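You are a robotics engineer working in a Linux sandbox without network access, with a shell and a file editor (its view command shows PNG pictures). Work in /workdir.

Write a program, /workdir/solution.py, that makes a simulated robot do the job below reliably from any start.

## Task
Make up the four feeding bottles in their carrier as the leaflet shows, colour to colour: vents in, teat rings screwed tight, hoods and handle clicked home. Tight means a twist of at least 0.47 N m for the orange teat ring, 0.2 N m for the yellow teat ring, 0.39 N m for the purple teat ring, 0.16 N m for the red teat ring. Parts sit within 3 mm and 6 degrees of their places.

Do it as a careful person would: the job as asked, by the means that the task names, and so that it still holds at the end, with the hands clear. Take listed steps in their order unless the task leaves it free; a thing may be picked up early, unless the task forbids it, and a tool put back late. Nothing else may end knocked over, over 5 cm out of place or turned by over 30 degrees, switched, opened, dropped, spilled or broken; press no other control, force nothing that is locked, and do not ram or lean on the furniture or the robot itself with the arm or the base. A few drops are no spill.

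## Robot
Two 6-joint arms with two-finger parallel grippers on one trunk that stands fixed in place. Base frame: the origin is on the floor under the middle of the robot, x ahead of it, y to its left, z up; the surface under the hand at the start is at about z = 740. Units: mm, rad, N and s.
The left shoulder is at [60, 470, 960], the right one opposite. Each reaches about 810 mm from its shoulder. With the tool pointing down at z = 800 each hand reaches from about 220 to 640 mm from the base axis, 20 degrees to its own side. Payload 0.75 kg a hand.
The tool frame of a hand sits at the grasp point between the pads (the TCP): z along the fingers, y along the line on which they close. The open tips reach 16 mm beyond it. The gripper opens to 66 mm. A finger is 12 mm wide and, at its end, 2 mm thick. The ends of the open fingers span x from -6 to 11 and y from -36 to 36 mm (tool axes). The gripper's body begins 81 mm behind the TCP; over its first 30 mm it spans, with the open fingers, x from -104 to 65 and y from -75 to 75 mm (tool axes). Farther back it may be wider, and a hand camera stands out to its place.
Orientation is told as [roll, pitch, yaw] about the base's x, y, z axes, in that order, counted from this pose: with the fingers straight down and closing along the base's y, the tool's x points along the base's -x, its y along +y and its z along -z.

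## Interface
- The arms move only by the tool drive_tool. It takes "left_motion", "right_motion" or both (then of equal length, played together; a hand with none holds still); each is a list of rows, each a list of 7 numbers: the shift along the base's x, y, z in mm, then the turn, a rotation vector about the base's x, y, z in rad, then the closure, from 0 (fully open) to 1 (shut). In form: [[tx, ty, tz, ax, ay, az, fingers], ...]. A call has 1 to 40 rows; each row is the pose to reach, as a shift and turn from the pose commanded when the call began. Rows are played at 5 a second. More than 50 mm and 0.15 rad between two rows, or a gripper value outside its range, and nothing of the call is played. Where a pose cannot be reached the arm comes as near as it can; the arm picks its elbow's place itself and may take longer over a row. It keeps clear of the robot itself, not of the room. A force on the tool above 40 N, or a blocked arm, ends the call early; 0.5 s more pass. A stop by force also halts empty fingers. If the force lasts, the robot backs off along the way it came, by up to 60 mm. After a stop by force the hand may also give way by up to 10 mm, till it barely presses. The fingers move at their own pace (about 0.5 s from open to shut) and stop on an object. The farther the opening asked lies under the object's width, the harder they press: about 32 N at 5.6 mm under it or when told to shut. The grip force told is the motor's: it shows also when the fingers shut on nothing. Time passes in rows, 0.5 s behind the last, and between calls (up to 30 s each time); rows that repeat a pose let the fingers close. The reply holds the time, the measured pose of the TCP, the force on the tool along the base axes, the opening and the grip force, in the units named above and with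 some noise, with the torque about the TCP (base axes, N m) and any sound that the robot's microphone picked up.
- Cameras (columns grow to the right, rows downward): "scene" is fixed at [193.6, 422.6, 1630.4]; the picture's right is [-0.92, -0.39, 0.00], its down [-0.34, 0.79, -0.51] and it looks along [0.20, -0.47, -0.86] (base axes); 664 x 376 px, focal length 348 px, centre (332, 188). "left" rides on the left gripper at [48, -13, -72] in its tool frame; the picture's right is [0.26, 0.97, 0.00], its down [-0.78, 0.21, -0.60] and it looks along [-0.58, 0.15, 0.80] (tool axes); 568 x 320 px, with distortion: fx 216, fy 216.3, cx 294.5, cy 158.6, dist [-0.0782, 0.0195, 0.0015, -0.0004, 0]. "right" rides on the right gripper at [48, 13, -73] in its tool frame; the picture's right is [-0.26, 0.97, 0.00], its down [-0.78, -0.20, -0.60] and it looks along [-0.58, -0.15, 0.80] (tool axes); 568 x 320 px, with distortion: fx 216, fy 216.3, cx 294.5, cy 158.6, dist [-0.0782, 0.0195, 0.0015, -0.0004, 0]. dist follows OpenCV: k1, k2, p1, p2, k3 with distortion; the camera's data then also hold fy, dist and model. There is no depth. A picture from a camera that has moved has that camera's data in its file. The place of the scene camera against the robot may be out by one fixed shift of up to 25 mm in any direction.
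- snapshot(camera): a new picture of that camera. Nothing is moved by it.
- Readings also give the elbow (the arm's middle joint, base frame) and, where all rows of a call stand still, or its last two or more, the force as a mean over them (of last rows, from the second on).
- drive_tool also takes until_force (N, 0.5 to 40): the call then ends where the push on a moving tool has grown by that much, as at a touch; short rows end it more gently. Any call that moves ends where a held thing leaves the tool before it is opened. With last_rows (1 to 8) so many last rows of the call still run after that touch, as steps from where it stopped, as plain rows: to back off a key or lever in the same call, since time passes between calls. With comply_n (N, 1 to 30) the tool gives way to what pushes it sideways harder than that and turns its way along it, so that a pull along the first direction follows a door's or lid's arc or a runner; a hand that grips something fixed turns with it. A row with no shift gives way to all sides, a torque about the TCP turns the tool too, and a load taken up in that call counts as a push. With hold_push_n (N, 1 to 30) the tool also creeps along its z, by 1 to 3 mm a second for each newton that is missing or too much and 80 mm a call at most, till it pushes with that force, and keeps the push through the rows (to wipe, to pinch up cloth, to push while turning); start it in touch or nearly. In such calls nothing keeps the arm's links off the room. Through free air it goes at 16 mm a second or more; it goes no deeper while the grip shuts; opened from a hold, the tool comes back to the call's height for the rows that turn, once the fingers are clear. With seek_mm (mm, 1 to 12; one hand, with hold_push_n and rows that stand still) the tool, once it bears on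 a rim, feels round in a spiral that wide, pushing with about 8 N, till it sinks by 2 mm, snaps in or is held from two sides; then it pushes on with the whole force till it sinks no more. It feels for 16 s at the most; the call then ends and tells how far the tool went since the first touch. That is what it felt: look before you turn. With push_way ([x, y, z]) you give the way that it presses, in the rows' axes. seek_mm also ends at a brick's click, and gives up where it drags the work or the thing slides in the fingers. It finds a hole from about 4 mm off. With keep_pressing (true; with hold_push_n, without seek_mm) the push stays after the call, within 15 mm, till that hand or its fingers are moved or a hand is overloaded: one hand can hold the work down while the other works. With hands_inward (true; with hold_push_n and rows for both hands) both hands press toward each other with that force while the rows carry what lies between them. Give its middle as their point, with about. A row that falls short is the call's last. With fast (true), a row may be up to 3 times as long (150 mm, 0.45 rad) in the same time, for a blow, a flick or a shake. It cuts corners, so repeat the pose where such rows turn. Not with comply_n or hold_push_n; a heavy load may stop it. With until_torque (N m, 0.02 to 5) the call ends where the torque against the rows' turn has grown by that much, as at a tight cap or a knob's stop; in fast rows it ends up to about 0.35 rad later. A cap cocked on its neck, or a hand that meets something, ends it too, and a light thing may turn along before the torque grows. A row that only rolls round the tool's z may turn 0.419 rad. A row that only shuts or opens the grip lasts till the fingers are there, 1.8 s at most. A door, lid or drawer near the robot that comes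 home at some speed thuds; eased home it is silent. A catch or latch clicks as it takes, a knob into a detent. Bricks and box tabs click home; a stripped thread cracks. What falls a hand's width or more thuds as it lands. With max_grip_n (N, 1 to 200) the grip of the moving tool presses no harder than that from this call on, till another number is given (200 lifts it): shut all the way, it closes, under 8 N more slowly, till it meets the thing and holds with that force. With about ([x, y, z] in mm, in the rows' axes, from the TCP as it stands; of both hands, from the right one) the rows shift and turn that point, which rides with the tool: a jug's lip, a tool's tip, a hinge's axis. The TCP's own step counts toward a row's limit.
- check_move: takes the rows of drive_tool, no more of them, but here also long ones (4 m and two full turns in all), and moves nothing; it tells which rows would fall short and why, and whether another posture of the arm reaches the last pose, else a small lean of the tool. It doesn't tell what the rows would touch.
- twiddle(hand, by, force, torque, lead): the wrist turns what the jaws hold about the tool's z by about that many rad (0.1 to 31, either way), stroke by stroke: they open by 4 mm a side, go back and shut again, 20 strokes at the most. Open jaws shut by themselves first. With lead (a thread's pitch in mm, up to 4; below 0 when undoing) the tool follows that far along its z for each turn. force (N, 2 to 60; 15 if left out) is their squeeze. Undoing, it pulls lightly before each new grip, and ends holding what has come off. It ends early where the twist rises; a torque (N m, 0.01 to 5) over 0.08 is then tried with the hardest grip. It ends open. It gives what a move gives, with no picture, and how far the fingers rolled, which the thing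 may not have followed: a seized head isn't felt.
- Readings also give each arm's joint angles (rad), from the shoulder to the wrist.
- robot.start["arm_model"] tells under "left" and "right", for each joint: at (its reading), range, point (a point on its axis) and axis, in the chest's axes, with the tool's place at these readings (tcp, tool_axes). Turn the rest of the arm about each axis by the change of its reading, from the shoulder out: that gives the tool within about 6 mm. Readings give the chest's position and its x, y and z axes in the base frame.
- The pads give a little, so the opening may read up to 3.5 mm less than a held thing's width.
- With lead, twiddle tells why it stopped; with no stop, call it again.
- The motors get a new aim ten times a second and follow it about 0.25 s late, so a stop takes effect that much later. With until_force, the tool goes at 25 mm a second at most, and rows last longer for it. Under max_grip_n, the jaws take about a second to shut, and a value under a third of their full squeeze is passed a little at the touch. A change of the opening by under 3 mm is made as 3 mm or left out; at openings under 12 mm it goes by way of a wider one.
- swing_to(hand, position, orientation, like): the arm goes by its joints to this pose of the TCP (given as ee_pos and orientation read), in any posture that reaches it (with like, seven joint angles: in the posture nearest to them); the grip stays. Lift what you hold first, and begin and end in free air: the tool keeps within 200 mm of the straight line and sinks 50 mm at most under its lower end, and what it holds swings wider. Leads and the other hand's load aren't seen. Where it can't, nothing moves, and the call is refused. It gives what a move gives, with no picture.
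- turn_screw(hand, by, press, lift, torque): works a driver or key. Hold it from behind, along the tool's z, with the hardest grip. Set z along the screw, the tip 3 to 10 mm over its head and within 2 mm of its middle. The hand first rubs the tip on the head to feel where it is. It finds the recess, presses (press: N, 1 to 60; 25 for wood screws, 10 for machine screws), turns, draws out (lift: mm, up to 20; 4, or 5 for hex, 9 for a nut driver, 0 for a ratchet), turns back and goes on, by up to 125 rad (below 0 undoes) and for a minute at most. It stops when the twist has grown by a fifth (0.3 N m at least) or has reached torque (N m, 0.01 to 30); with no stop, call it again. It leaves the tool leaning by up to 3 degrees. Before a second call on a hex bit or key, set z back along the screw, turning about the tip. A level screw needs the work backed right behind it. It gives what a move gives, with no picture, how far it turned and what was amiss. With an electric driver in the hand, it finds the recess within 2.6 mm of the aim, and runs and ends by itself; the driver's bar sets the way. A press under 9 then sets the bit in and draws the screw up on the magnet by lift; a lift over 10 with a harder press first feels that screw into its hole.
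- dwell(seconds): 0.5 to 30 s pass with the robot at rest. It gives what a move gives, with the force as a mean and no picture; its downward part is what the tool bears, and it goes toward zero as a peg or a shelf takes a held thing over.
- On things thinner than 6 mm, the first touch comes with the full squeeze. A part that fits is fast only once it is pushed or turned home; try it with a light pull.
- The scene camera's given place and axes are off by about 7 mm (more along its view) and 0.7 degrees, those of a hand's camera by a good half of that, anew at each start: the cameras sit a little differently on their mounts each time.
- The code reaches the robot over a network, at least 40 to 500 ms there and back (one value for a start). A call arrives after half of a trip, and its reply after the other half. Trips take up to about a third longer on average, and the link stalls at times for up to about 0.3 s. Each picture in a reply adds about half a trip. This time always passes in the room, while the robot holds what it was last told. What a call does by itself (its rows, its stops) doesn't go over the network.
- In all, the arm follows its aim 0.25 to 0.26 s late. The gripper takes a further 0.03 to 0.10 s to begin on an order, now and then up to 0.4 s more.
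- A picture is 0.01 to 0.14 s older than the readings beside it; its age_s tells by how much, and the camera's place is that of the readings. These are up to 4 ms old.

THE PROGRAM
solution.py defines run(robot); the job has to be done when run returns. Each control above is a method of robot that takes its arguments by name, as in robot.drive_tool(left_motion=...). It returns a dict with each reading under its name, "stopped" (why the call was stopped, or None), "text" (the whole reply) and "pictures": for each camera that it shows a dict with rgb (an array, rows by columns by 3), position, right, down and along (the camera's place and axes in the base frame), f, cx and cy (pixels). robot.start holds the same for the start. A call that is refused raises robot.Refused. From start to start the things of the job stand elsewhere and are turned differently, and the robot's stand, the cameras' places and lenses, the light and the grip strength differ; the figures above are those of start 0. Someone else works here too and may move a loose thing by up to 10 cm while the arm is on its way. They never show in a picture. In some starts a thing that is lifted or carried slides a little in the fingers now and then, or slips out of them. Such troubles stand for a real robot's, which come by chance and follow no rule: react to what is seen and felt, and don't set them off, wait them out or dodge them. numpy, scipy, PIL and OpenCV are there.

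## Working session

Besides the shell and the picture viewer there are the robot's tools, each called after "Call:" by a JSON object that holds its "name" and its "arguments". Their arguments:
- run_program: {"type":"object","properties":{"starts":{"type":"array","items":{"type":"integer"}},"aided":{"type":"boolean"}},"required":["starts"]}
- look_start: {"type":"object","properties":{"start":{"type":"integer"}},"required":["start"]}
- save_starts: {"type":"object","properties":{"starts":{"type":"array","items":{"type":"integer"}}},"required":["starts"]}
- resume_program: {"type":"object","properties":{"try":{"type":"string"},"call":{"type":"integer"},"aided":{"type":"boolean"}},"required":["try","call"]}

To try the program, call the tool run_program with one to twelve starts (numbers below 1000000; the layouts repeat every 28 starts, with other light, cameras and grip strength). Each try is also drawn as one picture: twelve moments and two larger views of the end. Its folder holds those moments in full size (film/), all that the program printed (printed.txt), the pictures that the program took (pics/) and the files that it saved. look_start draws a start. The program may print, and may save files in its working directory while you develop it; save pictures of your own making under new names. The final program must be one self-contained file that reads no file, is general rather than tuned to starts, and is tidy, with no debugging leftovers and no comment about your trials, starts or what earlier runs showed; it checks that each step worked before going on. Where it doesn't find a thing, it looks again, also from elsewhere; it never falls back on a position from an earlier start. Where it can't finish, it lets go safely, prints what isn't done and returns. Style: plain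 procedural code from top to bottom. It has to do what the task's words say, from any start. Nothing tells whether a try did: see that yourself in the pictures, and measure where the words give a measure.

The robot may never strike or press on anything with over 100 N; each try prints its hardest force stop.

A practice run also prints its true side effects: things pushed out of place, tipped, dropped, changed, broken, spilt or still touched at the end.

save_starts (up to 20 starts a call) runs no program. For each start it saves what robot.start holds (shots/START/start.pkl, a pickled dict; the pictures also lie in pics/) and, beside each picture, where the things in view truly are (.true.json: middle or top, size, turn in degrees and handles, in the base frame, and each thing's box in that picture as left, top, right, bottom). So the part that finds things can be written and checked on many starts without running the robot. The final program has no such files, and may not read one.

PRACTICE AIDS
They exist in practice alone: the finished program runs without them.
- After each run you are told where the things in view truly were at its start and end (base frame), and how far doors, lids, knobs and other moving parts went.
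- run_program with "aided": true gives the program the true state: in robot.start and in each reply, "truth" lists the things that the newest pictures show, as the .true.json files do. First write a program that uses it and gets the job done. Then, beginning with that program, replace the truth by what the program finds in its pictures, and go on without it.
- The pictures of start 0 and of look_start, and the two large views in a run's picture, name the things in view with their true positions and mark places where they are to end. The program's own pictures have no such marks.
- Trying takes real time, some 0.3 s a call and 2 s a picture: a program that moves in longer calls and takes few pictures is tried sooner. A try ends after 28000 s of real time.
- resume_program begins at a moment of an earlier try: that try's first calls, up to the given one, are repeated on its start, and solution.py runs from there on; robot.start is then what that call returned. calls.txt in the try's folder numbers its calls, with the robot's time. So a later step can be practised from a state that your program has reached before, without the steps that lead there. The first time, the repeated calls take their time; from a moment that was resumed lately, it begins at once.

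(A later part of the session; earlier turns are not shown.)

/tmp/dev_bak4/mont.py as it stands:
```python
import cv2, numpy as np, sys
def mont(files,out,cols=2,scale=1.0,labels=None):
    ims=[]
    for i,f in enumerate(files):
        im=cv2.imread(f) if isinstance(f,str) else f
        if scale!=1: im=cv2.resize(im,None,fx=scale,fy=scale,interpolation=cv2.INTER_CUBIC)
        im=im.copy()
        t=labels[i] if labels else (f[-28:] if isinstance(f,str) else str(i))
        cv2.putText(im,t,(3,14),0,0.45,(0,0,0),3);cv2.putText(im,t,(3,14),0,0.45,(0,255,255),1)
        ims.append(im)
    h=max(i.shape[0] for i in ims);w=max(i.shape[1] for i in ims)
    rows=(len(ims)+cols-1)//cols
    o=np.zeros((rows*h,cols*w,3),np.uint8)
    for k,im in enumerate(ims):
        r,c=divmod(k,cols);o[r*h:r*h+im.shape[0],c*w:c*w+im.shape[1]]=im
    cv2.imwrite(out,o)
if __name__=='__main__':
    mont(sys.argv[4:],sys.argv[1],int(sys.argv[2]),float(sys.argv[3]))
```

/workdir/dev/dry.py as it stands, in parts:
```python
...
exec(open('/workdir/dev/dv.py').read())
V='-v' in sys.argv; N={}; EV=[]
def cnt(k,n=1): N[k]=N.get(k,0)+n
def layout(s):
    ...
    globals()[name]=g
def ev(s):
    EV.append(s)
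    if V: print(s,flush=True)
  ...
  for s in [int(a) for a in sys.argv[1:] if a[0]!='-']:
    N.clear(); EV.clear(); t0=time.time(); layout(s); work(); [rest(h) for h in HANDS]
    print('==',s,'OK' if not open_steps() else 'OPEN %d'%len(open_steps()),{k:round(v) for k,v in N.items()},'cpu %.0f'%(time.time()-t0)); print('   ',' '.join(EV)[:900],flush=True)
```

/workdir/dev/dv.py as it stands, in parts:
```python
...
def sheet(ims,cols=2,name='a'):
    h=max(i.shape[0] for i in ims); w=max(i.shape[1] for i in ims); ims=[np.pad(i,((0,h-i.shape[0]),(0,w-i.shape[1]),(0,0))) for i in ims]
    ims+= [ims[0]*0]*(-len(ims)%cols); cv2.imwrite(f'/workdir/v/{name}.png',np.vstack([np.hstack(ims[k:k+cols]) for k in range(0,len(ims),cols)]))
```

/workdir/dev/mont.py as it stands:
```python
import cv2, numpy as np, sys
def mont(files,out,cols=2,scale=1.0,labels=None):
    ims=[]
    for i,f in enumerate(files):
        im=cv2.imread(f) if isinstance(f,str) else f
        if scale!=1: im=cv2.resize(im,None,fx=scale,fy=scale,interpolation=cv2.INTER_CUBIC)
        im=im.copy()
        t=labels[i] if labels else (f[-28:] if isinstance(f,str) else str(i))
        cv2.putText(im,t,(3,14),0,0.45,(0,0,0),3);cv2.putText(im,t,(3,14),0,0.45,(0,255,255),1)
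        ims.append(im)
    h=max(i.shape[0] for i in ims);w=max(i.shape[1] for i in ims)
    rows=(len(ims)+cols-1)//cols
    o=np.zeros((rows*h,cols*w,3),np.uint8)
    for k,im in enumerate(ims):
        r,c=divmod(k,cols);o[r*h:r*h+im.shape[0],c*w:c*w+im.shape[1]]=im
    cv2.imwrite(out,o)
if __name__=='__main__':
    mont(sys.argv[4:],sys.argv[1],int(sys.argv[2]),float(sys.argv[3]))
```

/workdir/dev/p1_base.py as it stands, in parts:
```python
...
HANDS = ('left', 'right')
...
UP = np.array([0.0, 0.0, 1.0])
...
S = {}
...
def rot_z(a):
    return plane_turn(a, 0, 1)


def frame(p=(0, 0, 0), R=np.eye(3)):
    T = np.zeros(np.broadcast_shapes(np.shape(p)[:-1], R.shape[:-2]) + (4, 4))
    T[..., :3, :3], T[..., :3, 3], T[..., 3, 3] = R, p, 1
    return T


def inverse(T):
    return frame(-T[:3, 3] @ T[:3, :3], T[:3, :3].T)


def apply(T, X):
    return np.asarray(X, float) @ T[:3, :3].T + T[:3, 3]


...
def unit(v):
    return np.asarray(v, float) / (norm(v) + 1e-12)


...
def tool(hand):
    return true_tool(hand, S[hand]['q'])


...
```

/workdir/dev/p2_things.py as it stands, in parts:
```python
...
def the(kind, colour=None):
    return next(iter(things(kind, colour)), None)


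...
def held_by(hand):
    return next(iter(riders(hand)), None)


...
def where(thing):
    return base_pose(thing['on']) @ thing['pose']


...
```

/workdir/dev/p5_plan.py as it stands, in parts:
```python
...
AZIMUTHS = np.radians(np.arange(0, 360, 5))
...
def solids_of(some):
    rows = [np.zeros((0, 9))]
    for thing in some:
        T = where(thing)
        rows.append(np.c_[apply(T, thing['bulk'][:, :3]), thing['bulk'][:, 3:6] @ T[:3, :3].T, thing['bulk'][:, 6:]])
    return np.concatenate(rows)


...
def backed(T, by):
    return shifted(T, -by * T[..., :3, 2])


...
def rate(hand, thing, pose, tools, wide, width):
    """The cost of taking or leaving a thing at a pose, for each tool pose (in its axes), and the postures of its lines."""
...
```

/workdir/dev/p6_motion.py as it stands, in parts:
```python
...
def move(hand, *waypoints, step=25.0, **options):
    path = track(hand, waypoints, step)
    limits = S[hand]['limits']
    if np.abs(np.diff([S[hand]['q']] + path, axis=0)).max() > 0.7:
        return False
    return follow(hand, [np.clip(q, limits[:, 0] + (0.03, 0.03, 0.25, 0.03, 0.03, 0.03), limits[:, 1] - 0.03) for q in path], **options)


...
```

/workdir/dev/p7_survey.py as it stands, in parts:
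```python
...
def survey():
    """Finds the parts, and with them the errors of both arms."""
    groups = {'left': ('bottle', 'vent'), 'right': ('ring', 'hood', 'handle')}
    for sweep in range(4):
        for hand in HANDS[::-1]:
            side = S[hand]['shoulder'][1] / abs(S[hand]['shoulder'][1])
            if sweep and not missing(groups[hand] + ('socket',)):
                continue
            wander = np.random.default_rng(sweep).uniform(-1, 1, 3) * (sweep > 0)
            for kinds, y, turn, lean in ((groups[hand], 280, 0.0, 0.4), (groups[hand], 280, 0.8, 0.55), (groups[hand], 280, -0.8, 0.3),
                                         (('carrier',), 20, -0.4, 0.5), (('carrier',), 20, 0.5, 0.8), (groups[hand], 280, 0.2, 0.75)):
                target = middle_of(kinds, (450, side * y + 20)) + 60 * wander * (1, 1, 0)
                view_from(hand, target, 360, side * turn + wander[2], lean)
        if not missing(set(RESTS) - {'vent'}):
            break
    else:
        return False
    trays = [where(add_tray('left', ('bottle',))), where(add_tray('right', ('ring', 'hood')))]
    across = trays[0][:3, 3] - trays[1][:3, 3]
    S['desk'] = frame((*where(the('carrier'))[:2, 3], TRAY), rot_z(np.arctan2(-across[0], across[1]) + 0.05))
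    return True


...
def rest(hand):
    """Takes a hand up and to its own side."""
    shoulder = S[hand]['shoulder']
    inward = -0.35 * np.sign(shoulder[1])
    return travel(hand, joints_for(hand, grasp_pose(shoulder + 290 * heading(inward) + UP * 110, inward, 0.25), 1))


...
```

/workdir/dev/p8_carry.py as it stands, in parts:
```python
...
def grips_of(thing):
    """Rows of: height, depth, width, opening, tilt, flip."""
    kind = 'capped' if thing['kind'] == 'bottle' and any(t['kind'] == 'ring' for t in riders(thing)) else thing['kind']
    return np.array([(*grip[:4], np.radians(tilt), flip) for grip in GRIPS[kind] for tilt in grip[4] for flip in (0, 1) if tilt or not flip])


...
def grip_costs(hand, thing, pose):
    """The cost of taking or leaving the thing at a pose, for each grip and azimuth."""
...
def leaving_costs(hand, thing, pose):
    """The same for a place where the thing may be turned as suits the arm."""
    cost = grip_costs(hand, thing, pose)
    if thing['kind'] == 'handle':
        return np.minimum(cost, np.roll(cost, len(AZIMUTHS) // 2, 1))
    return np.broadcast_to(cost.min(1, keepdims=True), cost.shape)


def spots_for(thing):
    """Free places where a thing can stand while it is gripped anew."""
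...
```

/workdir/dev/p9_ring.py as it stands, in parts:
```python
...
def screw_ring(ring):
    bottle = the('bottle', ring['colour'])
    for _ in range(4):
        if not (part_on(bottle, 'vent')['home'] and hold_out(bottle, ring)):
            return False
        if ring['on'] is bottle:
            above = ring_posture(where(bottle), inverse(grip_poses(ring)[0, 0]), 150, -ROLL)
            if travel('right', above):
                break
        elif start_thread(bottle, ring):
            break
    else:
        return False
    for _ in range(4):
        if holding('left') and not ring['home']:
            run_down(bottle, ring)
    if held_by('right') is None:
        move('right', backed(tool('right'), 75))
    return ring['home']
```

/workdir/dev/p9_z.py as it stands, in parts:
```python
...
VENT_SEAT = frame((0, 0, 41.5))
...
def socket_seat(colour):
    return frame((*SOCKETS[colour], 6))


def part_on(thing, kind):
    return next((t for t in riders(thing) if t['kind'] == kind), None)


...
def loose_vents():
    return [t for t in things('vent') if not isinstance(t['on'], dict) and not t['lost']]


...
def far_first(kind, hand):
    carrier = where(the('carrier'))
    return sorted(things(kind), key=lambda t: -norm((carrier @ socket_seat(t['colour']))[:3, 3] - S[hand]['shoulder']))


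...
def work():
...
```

```bash
cd /workdir; python3 - <<'EOF'
def sub(f,a,b,n=1):
    s=open(f).read(); assert s.count(a)>=1,(f,a); open(f,'w').write(s.replace(a,b) if n==0 else s.replace(a,b,n))
sub('dev/p9_ring.py','''        move('right', backed(tool('right'), 75))
    return''','''        move('right', backed(tool('right'), 75))
        rest('right')
    return''')
sub('dev/dry.py',"def ev(s):\n    EV.append(s)","class Stop(Exception): pass\ndef ev(s):\n    EV.append(s)\n    if sum(e[0]=='!' for e in EV)>5: raise Stop()\n    if s[0]=='!' and sum(e[0]=='!' for e in EV)==1: pickle.dump({k:v for k,v in S.items() if k!='robot'},open('/tmp/dry_%d.pkl'%CUR[0],'wb'))")
sub('dev/dry.py',"layout(s); work(); [rest(h) for h in HANDS]","layout(s); CUR[0]=s\n    try: work(); [rest(h) for h in HANDS]\n    except Stop: pass")
sub('dev/dry.py',"N={}; EV=[]","N={}; EV=[]; CUR=[0]")
EOF
cd dev; (timeout 1500 python3 dry.py $(seq 0 2 27) > /tmp/dryA.txt 2>&1 &) ; timeout 570 python3 dry.py $(seq 1 2 27) > /tmp/dryB.txt 2>&1; cat /tmp/dryA.txt /tmp/dryB.txt
```

```text
== 0 OPEN 7 {'pick': 18, 'call': 240, 't': 646, 'look': 134, 'swing': 7, 'Froute': 3, 'Fplace': 3} cpu 46
    pBo:l106/60f oBo:l106/40 rBo:l106/40 yBo:l106/20 Ve:l73/60 Ve:r73/40 Ve:l73/50f Ve:l73/80 pBo:r106/50 ~ pBo:l74/88 pRi:r7/0 ~ pBo:r106/50 oBo:l106/40 ~ oBo:l74/88 oRi:r7/0 ~ oBo:l106/40 rBo:l74/88 rRi:r7/0 !route(left) !place(left,carrier) !route(left) !place(left,carrier) !route(left) !place(left,carrier)
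== 2 OPEN 8 {'pick': 14, 'call': 184, 't': 495, 'look': 103, 'swing': 9, 'Froute': 3, 'Fplace': 3} cpu 42
    yBo:l106/0 oBo:l106/0 rBo:l106/0 pBo:l106/0 Ve:l73/0 Ve:l73/80 Ve:l73/70 Ve:l73/80 yBo:l106/0 ~ yBo:l74/88 yRi:r7/0 ~ yBo:l106/0 oBo:l74/88 oRi:r7/0 !route(left) !place(left,carrier) !route(left) !place(left,carrier) !route(left) !place(left,carrier)
== 4 OK {'pick': 25, 'call': 360, 't': 953, 'look': 194, 'swing': 10} cpu 38
    rBo:l106/50 pBo:l106/40 yBo:l106/40 oBo:l106/20 Ve:l73/60f Ve:l73/90 Ve:l73/100 Ve:l73/40f<9> rBo:l106/50 ~ rBo:l74/88 rRi:r7/0 ~ rBo:l106/60 pBo:l106/40 ~ pBo:l74/88 pRi:r7/0 ~ pBo:l106/40 yBo:l74/88 yRi:r7/0 oBo:l74/88 oRi:r7/0 yHo:r14/40f oHo:r14/30 rHo:r14/30 pHo:r14/10 Ha:r187/40
== 6 OPEN 7 {'pick': 18, 'call': 239, 't': 650, 'look': 133, 'swing': 9, 'Froute': 3, 'Fplace': 3} cpu 42
    yBo:l106/40 rBo:l106/30 oBo:l106/20 pBo:l106/10 Ve:l73/40 Ve:l73/90<5> Ve:l73/60<6> Ve:l73/100<6> yBo:l106/40 ~ yBo:l74/88 yRi:r7/0 ~ yBo:l106/40 rBo:l106/30 ~ rBo:l74/88 rRi:r7/0 ~ rBo:l106/30 oBo:l74/88 oRi:r7/0 !route(left) !place(left,carrier) !route(left) !place(left,carrier) !route(left) !place(left,carrier)
== 8 OK {'pick': 26, 'call': 378, 't': 1017, 'look': 199, 'swing': 16} cpu 52
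    yBo:l106/20 oBo:l106/10 rBo:l106/10 pBo:l106/0 Ve:l73/30 Ve:l73/100 Ve:l73/80 Ve:l73/80 yBo:l106/20 ~ yBo:l74/88 yRi:r7/0 ~ yBo:l106/20 oBo:l74/88 oRi:r7/0 rBo:l106/10 ~ rBo:l74/88 rRi:r7/0 ~ rBo:l106/10 pBo:l74/88 pRi:r7/0 oHo:r14/0 ~ oHo:r14/50 pHo:r14/40f yHo:r14/30f rHo:r14/30 Ha:r187/40
== 10 OPEN 8 {'pick': 14, 'call': 182, 't': 487, 'look': 103, 'swing': 7, 'Froute': 3, 'Fplace': 3} cpu 33
    oBo:l106/10 pBo:l106/0 yBo:l106/0 rBo:l106/0 Ve:l73/10 Ve:l73/80f Ve:l73/70 Ve:l73/80 oBo:l106/10 ~ oBo:l74/88 oRi:r7/0 ~ oBo:l106/10 pBo:l74/88 pRi:r7/0 !route(left) !place(left,carrier) !route(left) !place(left,carrier) !route(left) !place(left,carrier)
== 12 OK {'pick': 25, 'call': 364, 't': 968, 'look': 196, 'swing': 12} cpu 36
    rBo:l106/50 pBo:l106/40 yBo:l106/40f oBo:l106/20 Ve:l73/60 Ve:r73/40 Ve:l73/90 Ve:l73/80 rBo:l106/60 ~ rBo:l74/88 rRi:r7/0 ~ rBo:l106/60 pBo:l106/40 ~ pBo:l74/88 pRi:r7/0 ~ pBo:l106/40 yBo:l74/88 yRi:r7/0 oBo:l74/88 oRi:r7/0 yHo:r14/40f rHo:r14/20 oHo:r14/20 pHo:r14/0 Ha:r187/30f
== 14 OPEN 8 {'pick': 14, 'call': 182, 't': 483, 'look': 103, 'swing': 7, 'Froute': 3, 'Fplace': 3} cpu 29
    oBo:l106/20 pBo:l106/10 yBo:l106/0 rBo:l106/0 Ve:l73/20 Ve:l73/10 Ve:l73/70 Ve:l73/70 oBo:l106/20 ~ oBo:l74/88 oRi:r7/0 ~ oBo:l106/20 pBo:l74/88 pRi:r7/0 !route(left) !place(left,carrier) !route(left) !place(left,carrier) !route(left) !place(left,carrier)
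== 16 OPEN 12 {'pick': 5, 'call': 60, 't': 132, 'look': 37, 'Ftake': 4} cpu 9
    pBo:l106/40 oBo:l106/30 rBo:l106/20 yBo:l106/10 Ve:r73/40 !take(vent) !take(vent) !take(vent) !take(vent)
== 18 OPEN 10 {'pick': 7, 'call': 86, 't': 216, 'look': 53, 'swing': 2, 'Ftake': 4} cpu 14
    pBo:r106/50 rBo:l106/40f oBo:l106/30 yBo:l106/20 Ve:l73/60f Ve:l73/40f Ve:l73/90 !take(vent) !take(vent) !take(vent) !take(vent)
== 20 OPEN 10 {'pick': 7, 'call': 80, 't': 182, 'look': 50, 'Ftake': 4} cpu 13
    yBo:l106/50 oBo:l106/30 rBo:l106/30 pBo:l106/10 Ve:l73/50 Ve:l73/40 Ve:l73/30 !take(vent) !take(vent) !take(vent) !take(vent)
== 22 OPEN 8 {'pick': 14, 'call': 182, 't': 484, 'look': 103, 'swing': 7, 'Froute': 3, 'Fplace': 3} cpu 27
    yBo:l106/30 oBo:l106/20 rBo:l106/10 pBo:l106/0 Ve:l73/40f Ve:l73/20 Ve:l73/80 Ve:l73/100 yBo:l106/30 ~ yBo:l74/88 yRi:r7/0 ~ yBo:l106/30 oBo:l74/88 oRi:r7/0 !route(left) !place(left,carrier) !route(left) !place(left,carrier) !route(left) !place(left,carrier)
== 24 OPEN 6 {'pick': 20, 'call': 279, 't': 770, 'look': 156, 'swing': 9, 'Froute': 3, 'Fplace': 3} cpu 54
    oBo:l106/0 pBo:l106/0 yBo:l106/0 rBo:l106/0 Ve:l73/0 Ve:l73/80f Ve:l73/70<8> Ve:l73/80f oBo:l106/0 ~ oBo:l74/88 oRi:r7/0 ~ oBo:l106/0 pBo:l74/88 pRi:r7/0 yBo:l106/0 ~ yBo:l74/88 yRi:r7/0 ~ yBo:l106/0 rBo:l74/88 rRi:r7/0 !route(left) !place(left,carrier) !route(left) !place(left,carrier) !route(left) !place(left,carrier)
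== 26 OPEN 12 {'pick': 5, 'call': 58, 't': 127, 'look': 36, 'Ftake': 4} cpu 9
    yBo:l106/30 rBo:l106/20 oBo:l106/10 pBo:l106/0 Ve:l73/30 !take(vent) !take(vent) !take(vent) !take(vent)
== 1 OK {'pick': 26, 'call': 381, 't': 1005, 'swing': 12, 'look': 202} cpu 57
    yBo:l106/60 rBo:l106/40 oBo:l106/30 pBo:l106/20 Ve:r73/40 Ve:l73/40 Ve:l73/80 Ve:l73/70f<6> yBo:r106/40 ~ yBo:l74/88 yRi:r7/0 ~ yBo:r106/40 rBo:l106/40 ~ rBo:l74/88 rRi:r7/0 ~ rBo:l106/40 oBo:l74/88 oRi:r7/0 pBo:l74/88 pRi:r7/0 oHo:r14/0 ~ oHo:r14/40f yHo:r14/30f pHo:r14/30f rHo:r14/20f Ha:r187/40
== 3 OPEN 4 {'pick': 21, 'call': 301, 't': 811, 'look': 166, 'swing': 10, 'Ftake': 4} cpu 72
    oBo:l106/30 yBo:l106/10 pBo:l106/10 rBo:l106/0 Ve:l73/30 Ve:l73/20 Ve:l73/80 Ve:l73/100 oBo:l106/30 ~ oBo:l74/88 oRi:r7/0 ~ oBo:l106/30 yBo:l106/10 ~ yBo:l74/88 yRi:r7/0 ~ yBo:l106/10 pBo:l74/88 pRi:r7/0 rBo:l74/88 rRi:r7/0 pHo:r14/40f !take(red hood) !take(red hood) !take(red hood) !take(red hood)
== 5 OPEN 5 {'pick': 20, 'call': 281, 't': 775, 'look': 157, 'swing': 8, 'Ftake': 4} cpu 55
    yBo:l106/40 oBo:l106/20 rBo:l106/20 pBo:l106/10 Ve:l73/40f Ve:l73/30 Ve:l73/30f Ve:l73/80f yBo:l106/40 ~ yBo:l74/88 yRi:r7/0 ~ yBo:l106/40 oBo:l74/88 oRi:r7/0 rBo:l106/20 ~ rBo:l74/88 rRi:r7/0 ~ rBo:l106/20 pBo:l74/88 pRi:r7/0 !take(orange hood) !take(orange hood) !take(orange hood) !take(orange hood)
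== 7 OPEN 7 {'pick': 18, 'call': 237, 't': 623, 'look': 133, 'swing': 7, 'Froute': 3, 'Fplace': 3} cpu 41
    yBo:l106/30 rBo:l106/20 oBo:l106/10 pBo:l106/0 Ve:l73/40 Ve:l73/20 Ve:l73/20 Ve:l73/70 yBo:l106/30 ~ yBo:l74/88 yRi:r7/0 ~ yBo:l106/30 rBo:l106/20 ~ rBo:l74/88 rRi:r7/0 ~ rBo:l106/20 oBo:l74/88 oRi:r7/0 !route(left) !place(left,carrier) !route(left) !place(left,carrier) !route(left) !place(left,carrier)
== 9 OK {'pick': 25, 'call': 362, 't': 955, 'swing': 8, 'look': 196} cpu 39
    rBo:l106/60 pBo:l106/40 yBo:l106/30 oBo:l106/20 Ve:l73/50 Ve:l73/50 Ve:r73/40 Ve:l73/80f rBo:r106/50 ~ rBo:l74/88 rRi:r7/0 ~ rBo:r106/50 pBo:l106/40 ~ pBo:l74/88 pRi:r7/0 ~ pBo:l106/40 yBo:l74/88 yRi:r7/0 oBo:l74/88 oRi:r7/0 yHo:r14/40f rHo:r14/20 oHo:r14/20 pHo:r14/10 Ha:r187/30
== 11 OPEN 7 {'pick': 18, 'call': 238, 't': 635, 'look': 134, 'swing': 7, 'Froute': 3, 'Fplace': 3} cpu 45
    pBo:l106/50f oBo:l106/30 rBo:l106/30 yBo:l106/10 Ve:l73/60f Ve:l73/40f Ve:l73/30 Ve:l73/80 pBo:l106/50 ~ pBo:l74/88 pRi:r7/0 ~ pBo:l106/50 oBo:l106/30 ~ oBo:l74/88 oRi:r7/0 ~ oBo:l106/30 rBo:l74/88 rRi:r7/0 !route(left) !place(left,carrier) !route(left) !place(left,carrier) !route(left) !place(left,carrier)
== 13 OPEN 10 {'pick': 7, 'call': 84, 't': 204, 'look': 50, 'swing': 4, 'Ftake': 4} cpu 12
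    rBo:l106/50 pBo:l106/30 yBo:l106/30 oBo:l106/10 Ve:l73/50f Ve:l73/90 Ve:l73/80<10> !take(vent) !take(vent) !take(vent) !take(vent)
== 15 OPEN 6 {'pick': 20, 'call': 276, 't': 770, 'look': 154, 'swing': 9, 'Froute': 3, 'Fplace': 3} cpu 46
    rBo:l106/20 pBo:l106/0 yBo:l106/0 oBo:l106/0 Ve:l73/20 Ve:l73/60 Ve:l73/100 Ve:l73/100<6> rBo:l106/20 ~ rBo:l74/88 rRi:r7/0 ~ rBo:l106/20 pBo:l106/0 ~ pBo:l74/88 pRi:r7/0 ~ pBo:l106/0 yBo:l74/88 yRi:r7/0 oBo:l74/88 oRi:r7/0 !route(left) !place(left,carrier) !route(left) !place(left,carrier) !route(left) !place(left,carrier)
== 17 OPEN 10 {'pick': 7, 'call': 81, 't': 180, 'look': 50, 'Ftake': 4} cpu 11
    pBo:l106/50 oBo:l106/30 rBo:l106/30 yBo:l106/10 Ve:l73/60 Ve:l73/40f Ve:l73/30 !take(vent) !take(vent) !take(vent) !take(vent)
== 19 OPEN 10 {'pick': 7, 'call': 82, 't': 192, 'look': 50, 'swing': 2, 'Ftake': 4} cpu 15
    yBo:l106/30 oBo:l106/20 rBo:l106/10 pBo:l106/0 Ve:l73/30 Ve:l73/40 Ve:l73/90 !take(vent) !take(vent) !take(vent) !take(vent)
== 21 OPEN 10 {'pick': 7, 'call': 82, 't': 186, 'look': 50, 'swing': 2, 'Ftake': 4} cpu 14
    pBo:l106/10 oBo:l106/0 rBo:l106/0 yBo:l106/0 Ve:l73/20 Ve:l73/0 Ve:l73/100 !take(vent) !take(vent) !take(vent) !take(vent)
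== 23 OPEN 7 {'pick': 17, 'call': 232, 't': 657, 'look': 129, 'swing': 9, 'Froute': 3, 'Fplace': 3} cpu 52
    rBo:l106/50 yBo:l106/40f pBo:l106/30 oBo:l106/20 Ve:l73/60f Ve:r73/40 Ve:l73/80 Ve:l73/90<7> rBo:r106/50 ~ rBo:l74/88 rRi:r7/0 ~ rBo:r106/50 yBo:l74/88<6> yRi:r7/0 pBo:l106/30 ~ pBo:l74/88 pRi:r7/0 ~ !route(left) !place(left) ~ !route(left) !place(left) ~ !route(left) !place(left)
== 25 OPEN 10 {'pick': 7, 'call': 82, 't': 196, 'look': 50, 'swing': 2, 'Ftake': 4} cpu 15
    yBo:l106/40 rBo:l106/30 oBo:l106/20 pBo:l106/10 Ve:l73/40 Ve:l73/80<7> Ve:l73/70<8> !take(vent) !take(vent) !take(vent) !take(vent)
== 27 OPEN 8 {'pick': 14, 'call': 181, 't': 507, 'look': 103, 'swing': 7, 'Froute': 3, 'Fplace': 3} cpu 28
    yBo:l106/50 oBo:l106/40 rBo:l106/30 pBo:l106/20 Ve:l73/50 Ve:l73/40f Ve:l73/90 Ve:l73/80 yBo:l106/50f ~ yBo:l74/88 yRi:r7/0 ~ yBo:l106/50f oBo:l74/88<6> oRi:r7/0 !route(left) !place(left,carrier) !route(left) !place(left,carrier) !route(left) !place(left,carrier)
```

```bash
cd /workdir/dev; cat > t33.py <<'EOF'
__name__='x'
exec(open('/workdir/dev/dry.py').read())
def load(s): S.clear(); S.update(pickle.load(open('/tmp/dry_%d.pkl'%s,'rb'))); S['robot']=None
if sys.argv[0]=='t33.py':
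  for s in (0,2,22,23):
    load(s); hand='left'; thing=held_by(hand); goal=where(the('carrier'))@socket_seat(thing['colour'])
    turns=frame(R=rot_z(AZIMUTHS)); cost,lines=rate(hand,thing,goal,turns@inverse(thing['pose']),thing['wide'],thing['width'])
    k=(cost+0.2*np.abs(lines[:,0]-S[hand]['q']).sum(1)).argmin()
    print(s,'q',S[hand]['q'],'goal',lines[k,6],cost[k],np.isfinite(cost).sum(),'right',tool('right')[:3,3],'left',tool('left')[:3,3],goal[:3,3])
EOF
python3 t33.py
```

```text
0 q [ 1.16  1.03  1.19  0.65 -0.72 -0.51] goal [ 0.53  1.03  1.23 -1.05 -0.99  0.73] 1.449443705880623 3 right [ 409.47 -113.65 1012.99] left [ 417.84 -148.01  875.99] [552.58   9.29 746.  ]
2 q [ 1.17  0.75  1.83  0.   -0.98 -0.  ] goal [ 0.26  0.74  1.96 -1.47 -1.49  0.45] 1.7664557409492099 8 right [323.14 -41.11 976.  ] left [298.86 -87.33 876.09] [394.82 171.3  746.  ]
22 q [ 1.08  1.04  0.98  0.82 -0.57 -0.71] goal [ 0.2   1.    1.29 -1.39 -1.32  0.83] 1.333798244433067 4 right [ 437.46   43.72 1012.05] left [ 477.73 -148.18  921.05] [581.21 167.78 746.  ]
23 q [ 1.07  1.15  1.05 -0.   -0.59  0.  ] goal [ 1.28  1.5   0.2  -1.48  1.95  1.72] inf 0 right [ 332.52 -370.66 1070.  ] left [ 418.61 -177.49  846.09] [424.24 -85.59 746.  ]
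```

```bash
cd /workdir/dev; cat > t34.py <<'EOF'
exec(open('/workdir/dev/t33.py').read())
ims=[]
for s in (16,18,20,26,13,17,19,21,25):
    load(s); tr=where(the('tray','left')); im=np.full((330,300,3),255,np.uint8); P=lambda p:tuple(np.int32(np.array([150,165])+apply(inverse(tr),p)[:2]*(1,-1)))
    for t in S['things']:
        for r in solids_of([t]):
            if abs(r[5])>.9: cv2.circle(im,P(r[:3]),int(r[6]),(0,150,0),1)
            else:
                a,b=r[:3]-r[3:6]*r[7],r[:3]+r[3:6]*r[7]; n=np.cross(r[3:6],UP)*r[6]; cv2.polylines(im,[np.array([P(a+n),P(b+n),P(b-n),P(a-n)])],True,(255,0,0))
    cv2.arrowedLine(im,(150,165),P(tr[:3,3]+60*unit((S['left']['shoulder']-tr[:3,3])*(1,1,0))),(0,0,255))
    cv2.putText(im,str(s),(3,14),0,.5,(0,0,0)); ims.append(im)
    b=[t for t in far_first('bottle','left') if not part_on(t,'vent')][0]
    for v in loose_vents():
        f=grip_costs('left',v,where(v)); o=leaving_costs('left',v,where(b)@VENT_SEAT); G=grips_of(v)
        print(s,where(v)[:3,3].round(),where(v)[:3,2],'pick',[(int(round(np.degrees(G[k,4]))),int(G[k,5]),round(f[k].min(),1)) for k in range(len(G)) if np.isfinite(f[k].min())],'\n      place',[(int(round(np.degrees(G[k,4]))),int(G[k,5])) for k in range(len(G)) if np.isfinite(o[k].min())],len(spots_for(v)))
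sheet(ims,5)
EOF
python3 t34.py
```

```text
16 [391. 290. 749.] [-0.1   0.98  0.17] pick [] 
      place [(30, 0), (30, 1), (40, 0), (40, 1), (50, 0), (50, 1), (60, 0), (60, 1), (70, 0), (70, 1), (80, 0), (90, 0)] 1
16 [393. 369. 756.] [-0.66  0.75  0.02] pick [] 
      place [(30, 0), (30, 1), (40, 0), (40, 1), (50, 0), (50, 1), (60, 0), (60, 1), (70, 0), (70, 1), (80, 0), (90, 0)] 1
16 [355. 219. 748.] [-0.52  0.83  0.19] pick [] 
      place [(30, 0), (30, 1), (40, 0), (40, 1), (50, 0), (50, 1), (60, 0), (60, 1), (70, 0), (70, 1), (80, 0), (90, 0)] 3
18 [253. 222. 756.] [0.93 0.36 0.09] pick [] 
      place [(10, 1), (20, 0), (20, 1), (30, 0), (30, 1), (40, 0), (40, 1), (50, 0), (50, 1), (60, 0), (60, 1), (70, 0), (70, 1), (80, 0), (80, 1), (90, 0), (100, 0)] 4
20 [385. 408. 755.] [-0.88 -0.47  0.03] pick [] 
      place [(10, 0), (10, 1), (20, 0), (20, 1), (30, 0), (30, 1), (40, 0), (40, 1), (50, 0), (50, 1), (60, 0), (60, 1), (70, 0), (70, 1), (80, 0), (80, 1), (90, 0), (100, 0)] 4
26 [429. 284. 749.] [-0.14 -0.98  0.17] pick [] 
      place [(10, 0), (10, 1), (20, 0), (20, 1), (30, 0), (30, 1), (40, 0), (40, 1), (50, 0), (50, 1), (60, 0), (60, 1), (70, 0), (70, 1), (80, 0), (90, 0)] 1
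26 [342. 270. 748.] [ 0.53 -0.82  0.19] pick [] 
      place [(10, 0), (10, 1), (20, 0), (20, 1), (30, 0), (30, 1), (40, 0), (40, 1), (50, 0), (50, 1), (60, 0), (60, 1), (70, 0), (70, 1), (80, 0), (90, 0)] 2
26 [355. 357. 756.] [-0.72 -0.69  0.02] pick [] 
      place [(10, 0), (10, 1), (20, 0), (20, 1), (30, 0), (30, 1), (40, 0), (40, 1), (50, 0), (50, 1), (60, 0), (60, 1), (70, 0), (70, 1), (80, 0), (90, 0)] 2
13 [538. 301. 749.] [-0.62 -0.77  0.17] pick [] 
      place [(10, 0), (10, 1), (20, 0), (20, 1), (30, 0), (30, 1), (40, 0), (40, 1), (50, 0), (50, 1), (60, 0), (60, 1), (70, 0), (70, 1), (80, 0), (80, 1), (90, 0), (100, 0)] 4
17 [356. 419. 744.] [0.34 0.92 0.19] pick [] 
      place [(10, 0), (10, 1), (20, 0), (20, 1), (30, 0), (30, 1), (40, 0), (40, 1), (50, 0), (50, 1), (60, 0), (60, 1), (70, 0), (70, 1), (80, 0), (80, 1), (90, 0), (100, 0)] 4
19 [325. 280. 748.] [0.77 0.6  0.19] pick [] 
      place [(0, 0), (10, 0), (10, 1), (20, 0), (20, 1), (30, 0), (30, 1), (40, 0), (40, 1), (50, 0), (50, 1), (60, 0), (60, 1), (70, 0), (70, 1), (80, 0), (80, 1), (90, 0), (100, 0)] 4
21 [360. 313. 749.] [-0.2   0.96  0.17] pick [] 
      place [(0, 0), (10, 0), (10, 1), (20, 0), (20, 1), (30, 0), (30, 1), (40, 0), (40, 1), (50, 0), (50, 1), (60, 0), (60, 1), (70, 0), (70, 1), (80, 0), (80, 1), (90, 0), (100, 0)] 4
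25 [328. 176. 749.] [0.25 0.95 0.17] pick [] 
      place [(0, 0), (10, 0), (10, 1), (20, 0), (20, 1), (30, 0), (30, 1), (40, 0), (40, 1), (50, 0), (50, 1), (60, 0), (60, 1), (70, 0), (70, 1), (80, 0), (80, 1), (90, 0), (100, 0)] 4
```

View /workdir/v/a.png

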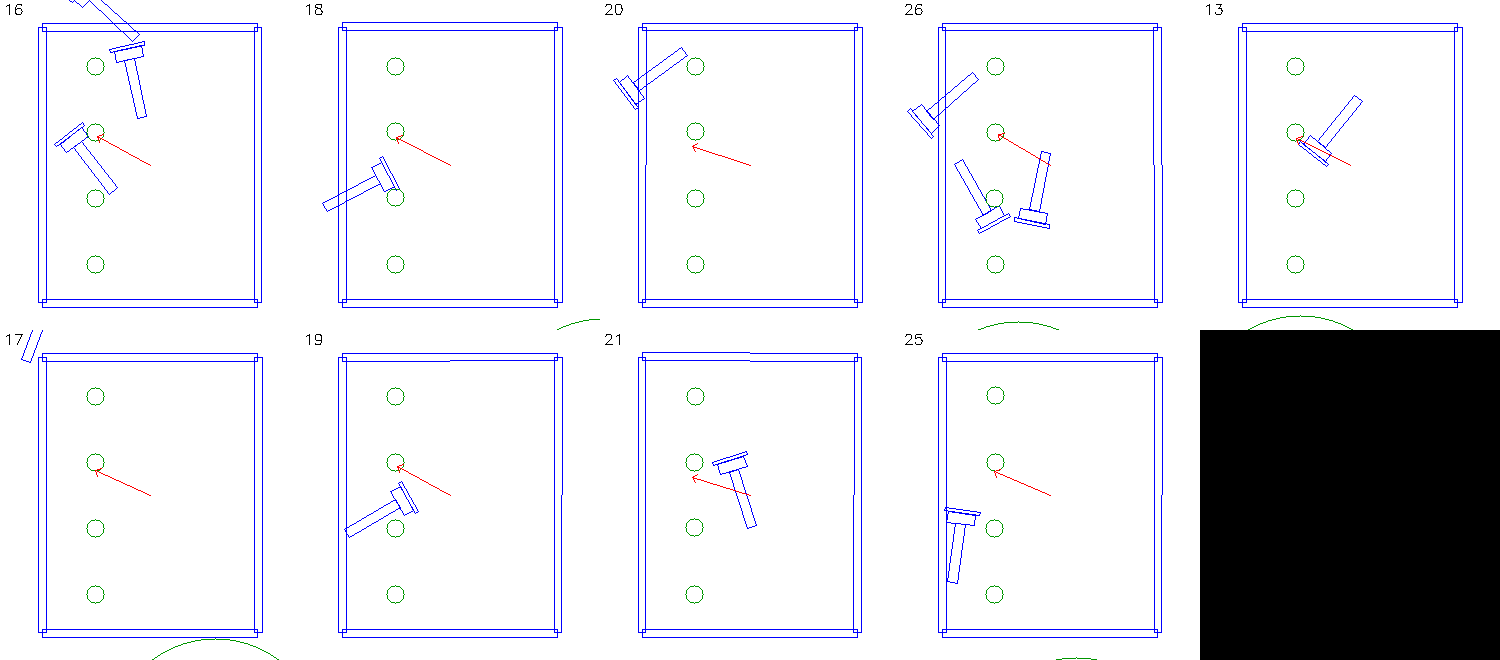

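```bash
cd /workdir/dev; cat > t35.py <<'EOF'
exec(open('/workdir/dev/dv.py').read())
ims=[cv2.resize(cv2.imread(f'/workdir/shots/{s}/pics/000_scene.png')[0:330,190:520],None,fx=1.45,fy=1.45,interpolation=cv2.INTER_CUBIC) for s in (16,17,20,26,22,5)]
sheet(ims,3)
names={}
for s in range(28):
    for c in ('scene','left','right'):
        for t in json.load(open(f'/workdir/shots/{s}/pics/000_{c}.true.json'))['things']: names[t['name']]=names.get(t['name'],0)+1
print(names)
EOF
python3 t35.py
```

```text
{'bottle carrier': 84, 'orange banded bottle': 84, 'vent tube': 336, 'yellow banded bottle': 84, 'purple banded bottle': 84, 'red banded bottle': 84, 'orange teat ring': 84, 'orange hood': 84, 'yellow teat ring': 84, 'yellow hood': 84, 'purple teat ring': 84, 'purple hood': 84, 'red teat ring': 84}
```

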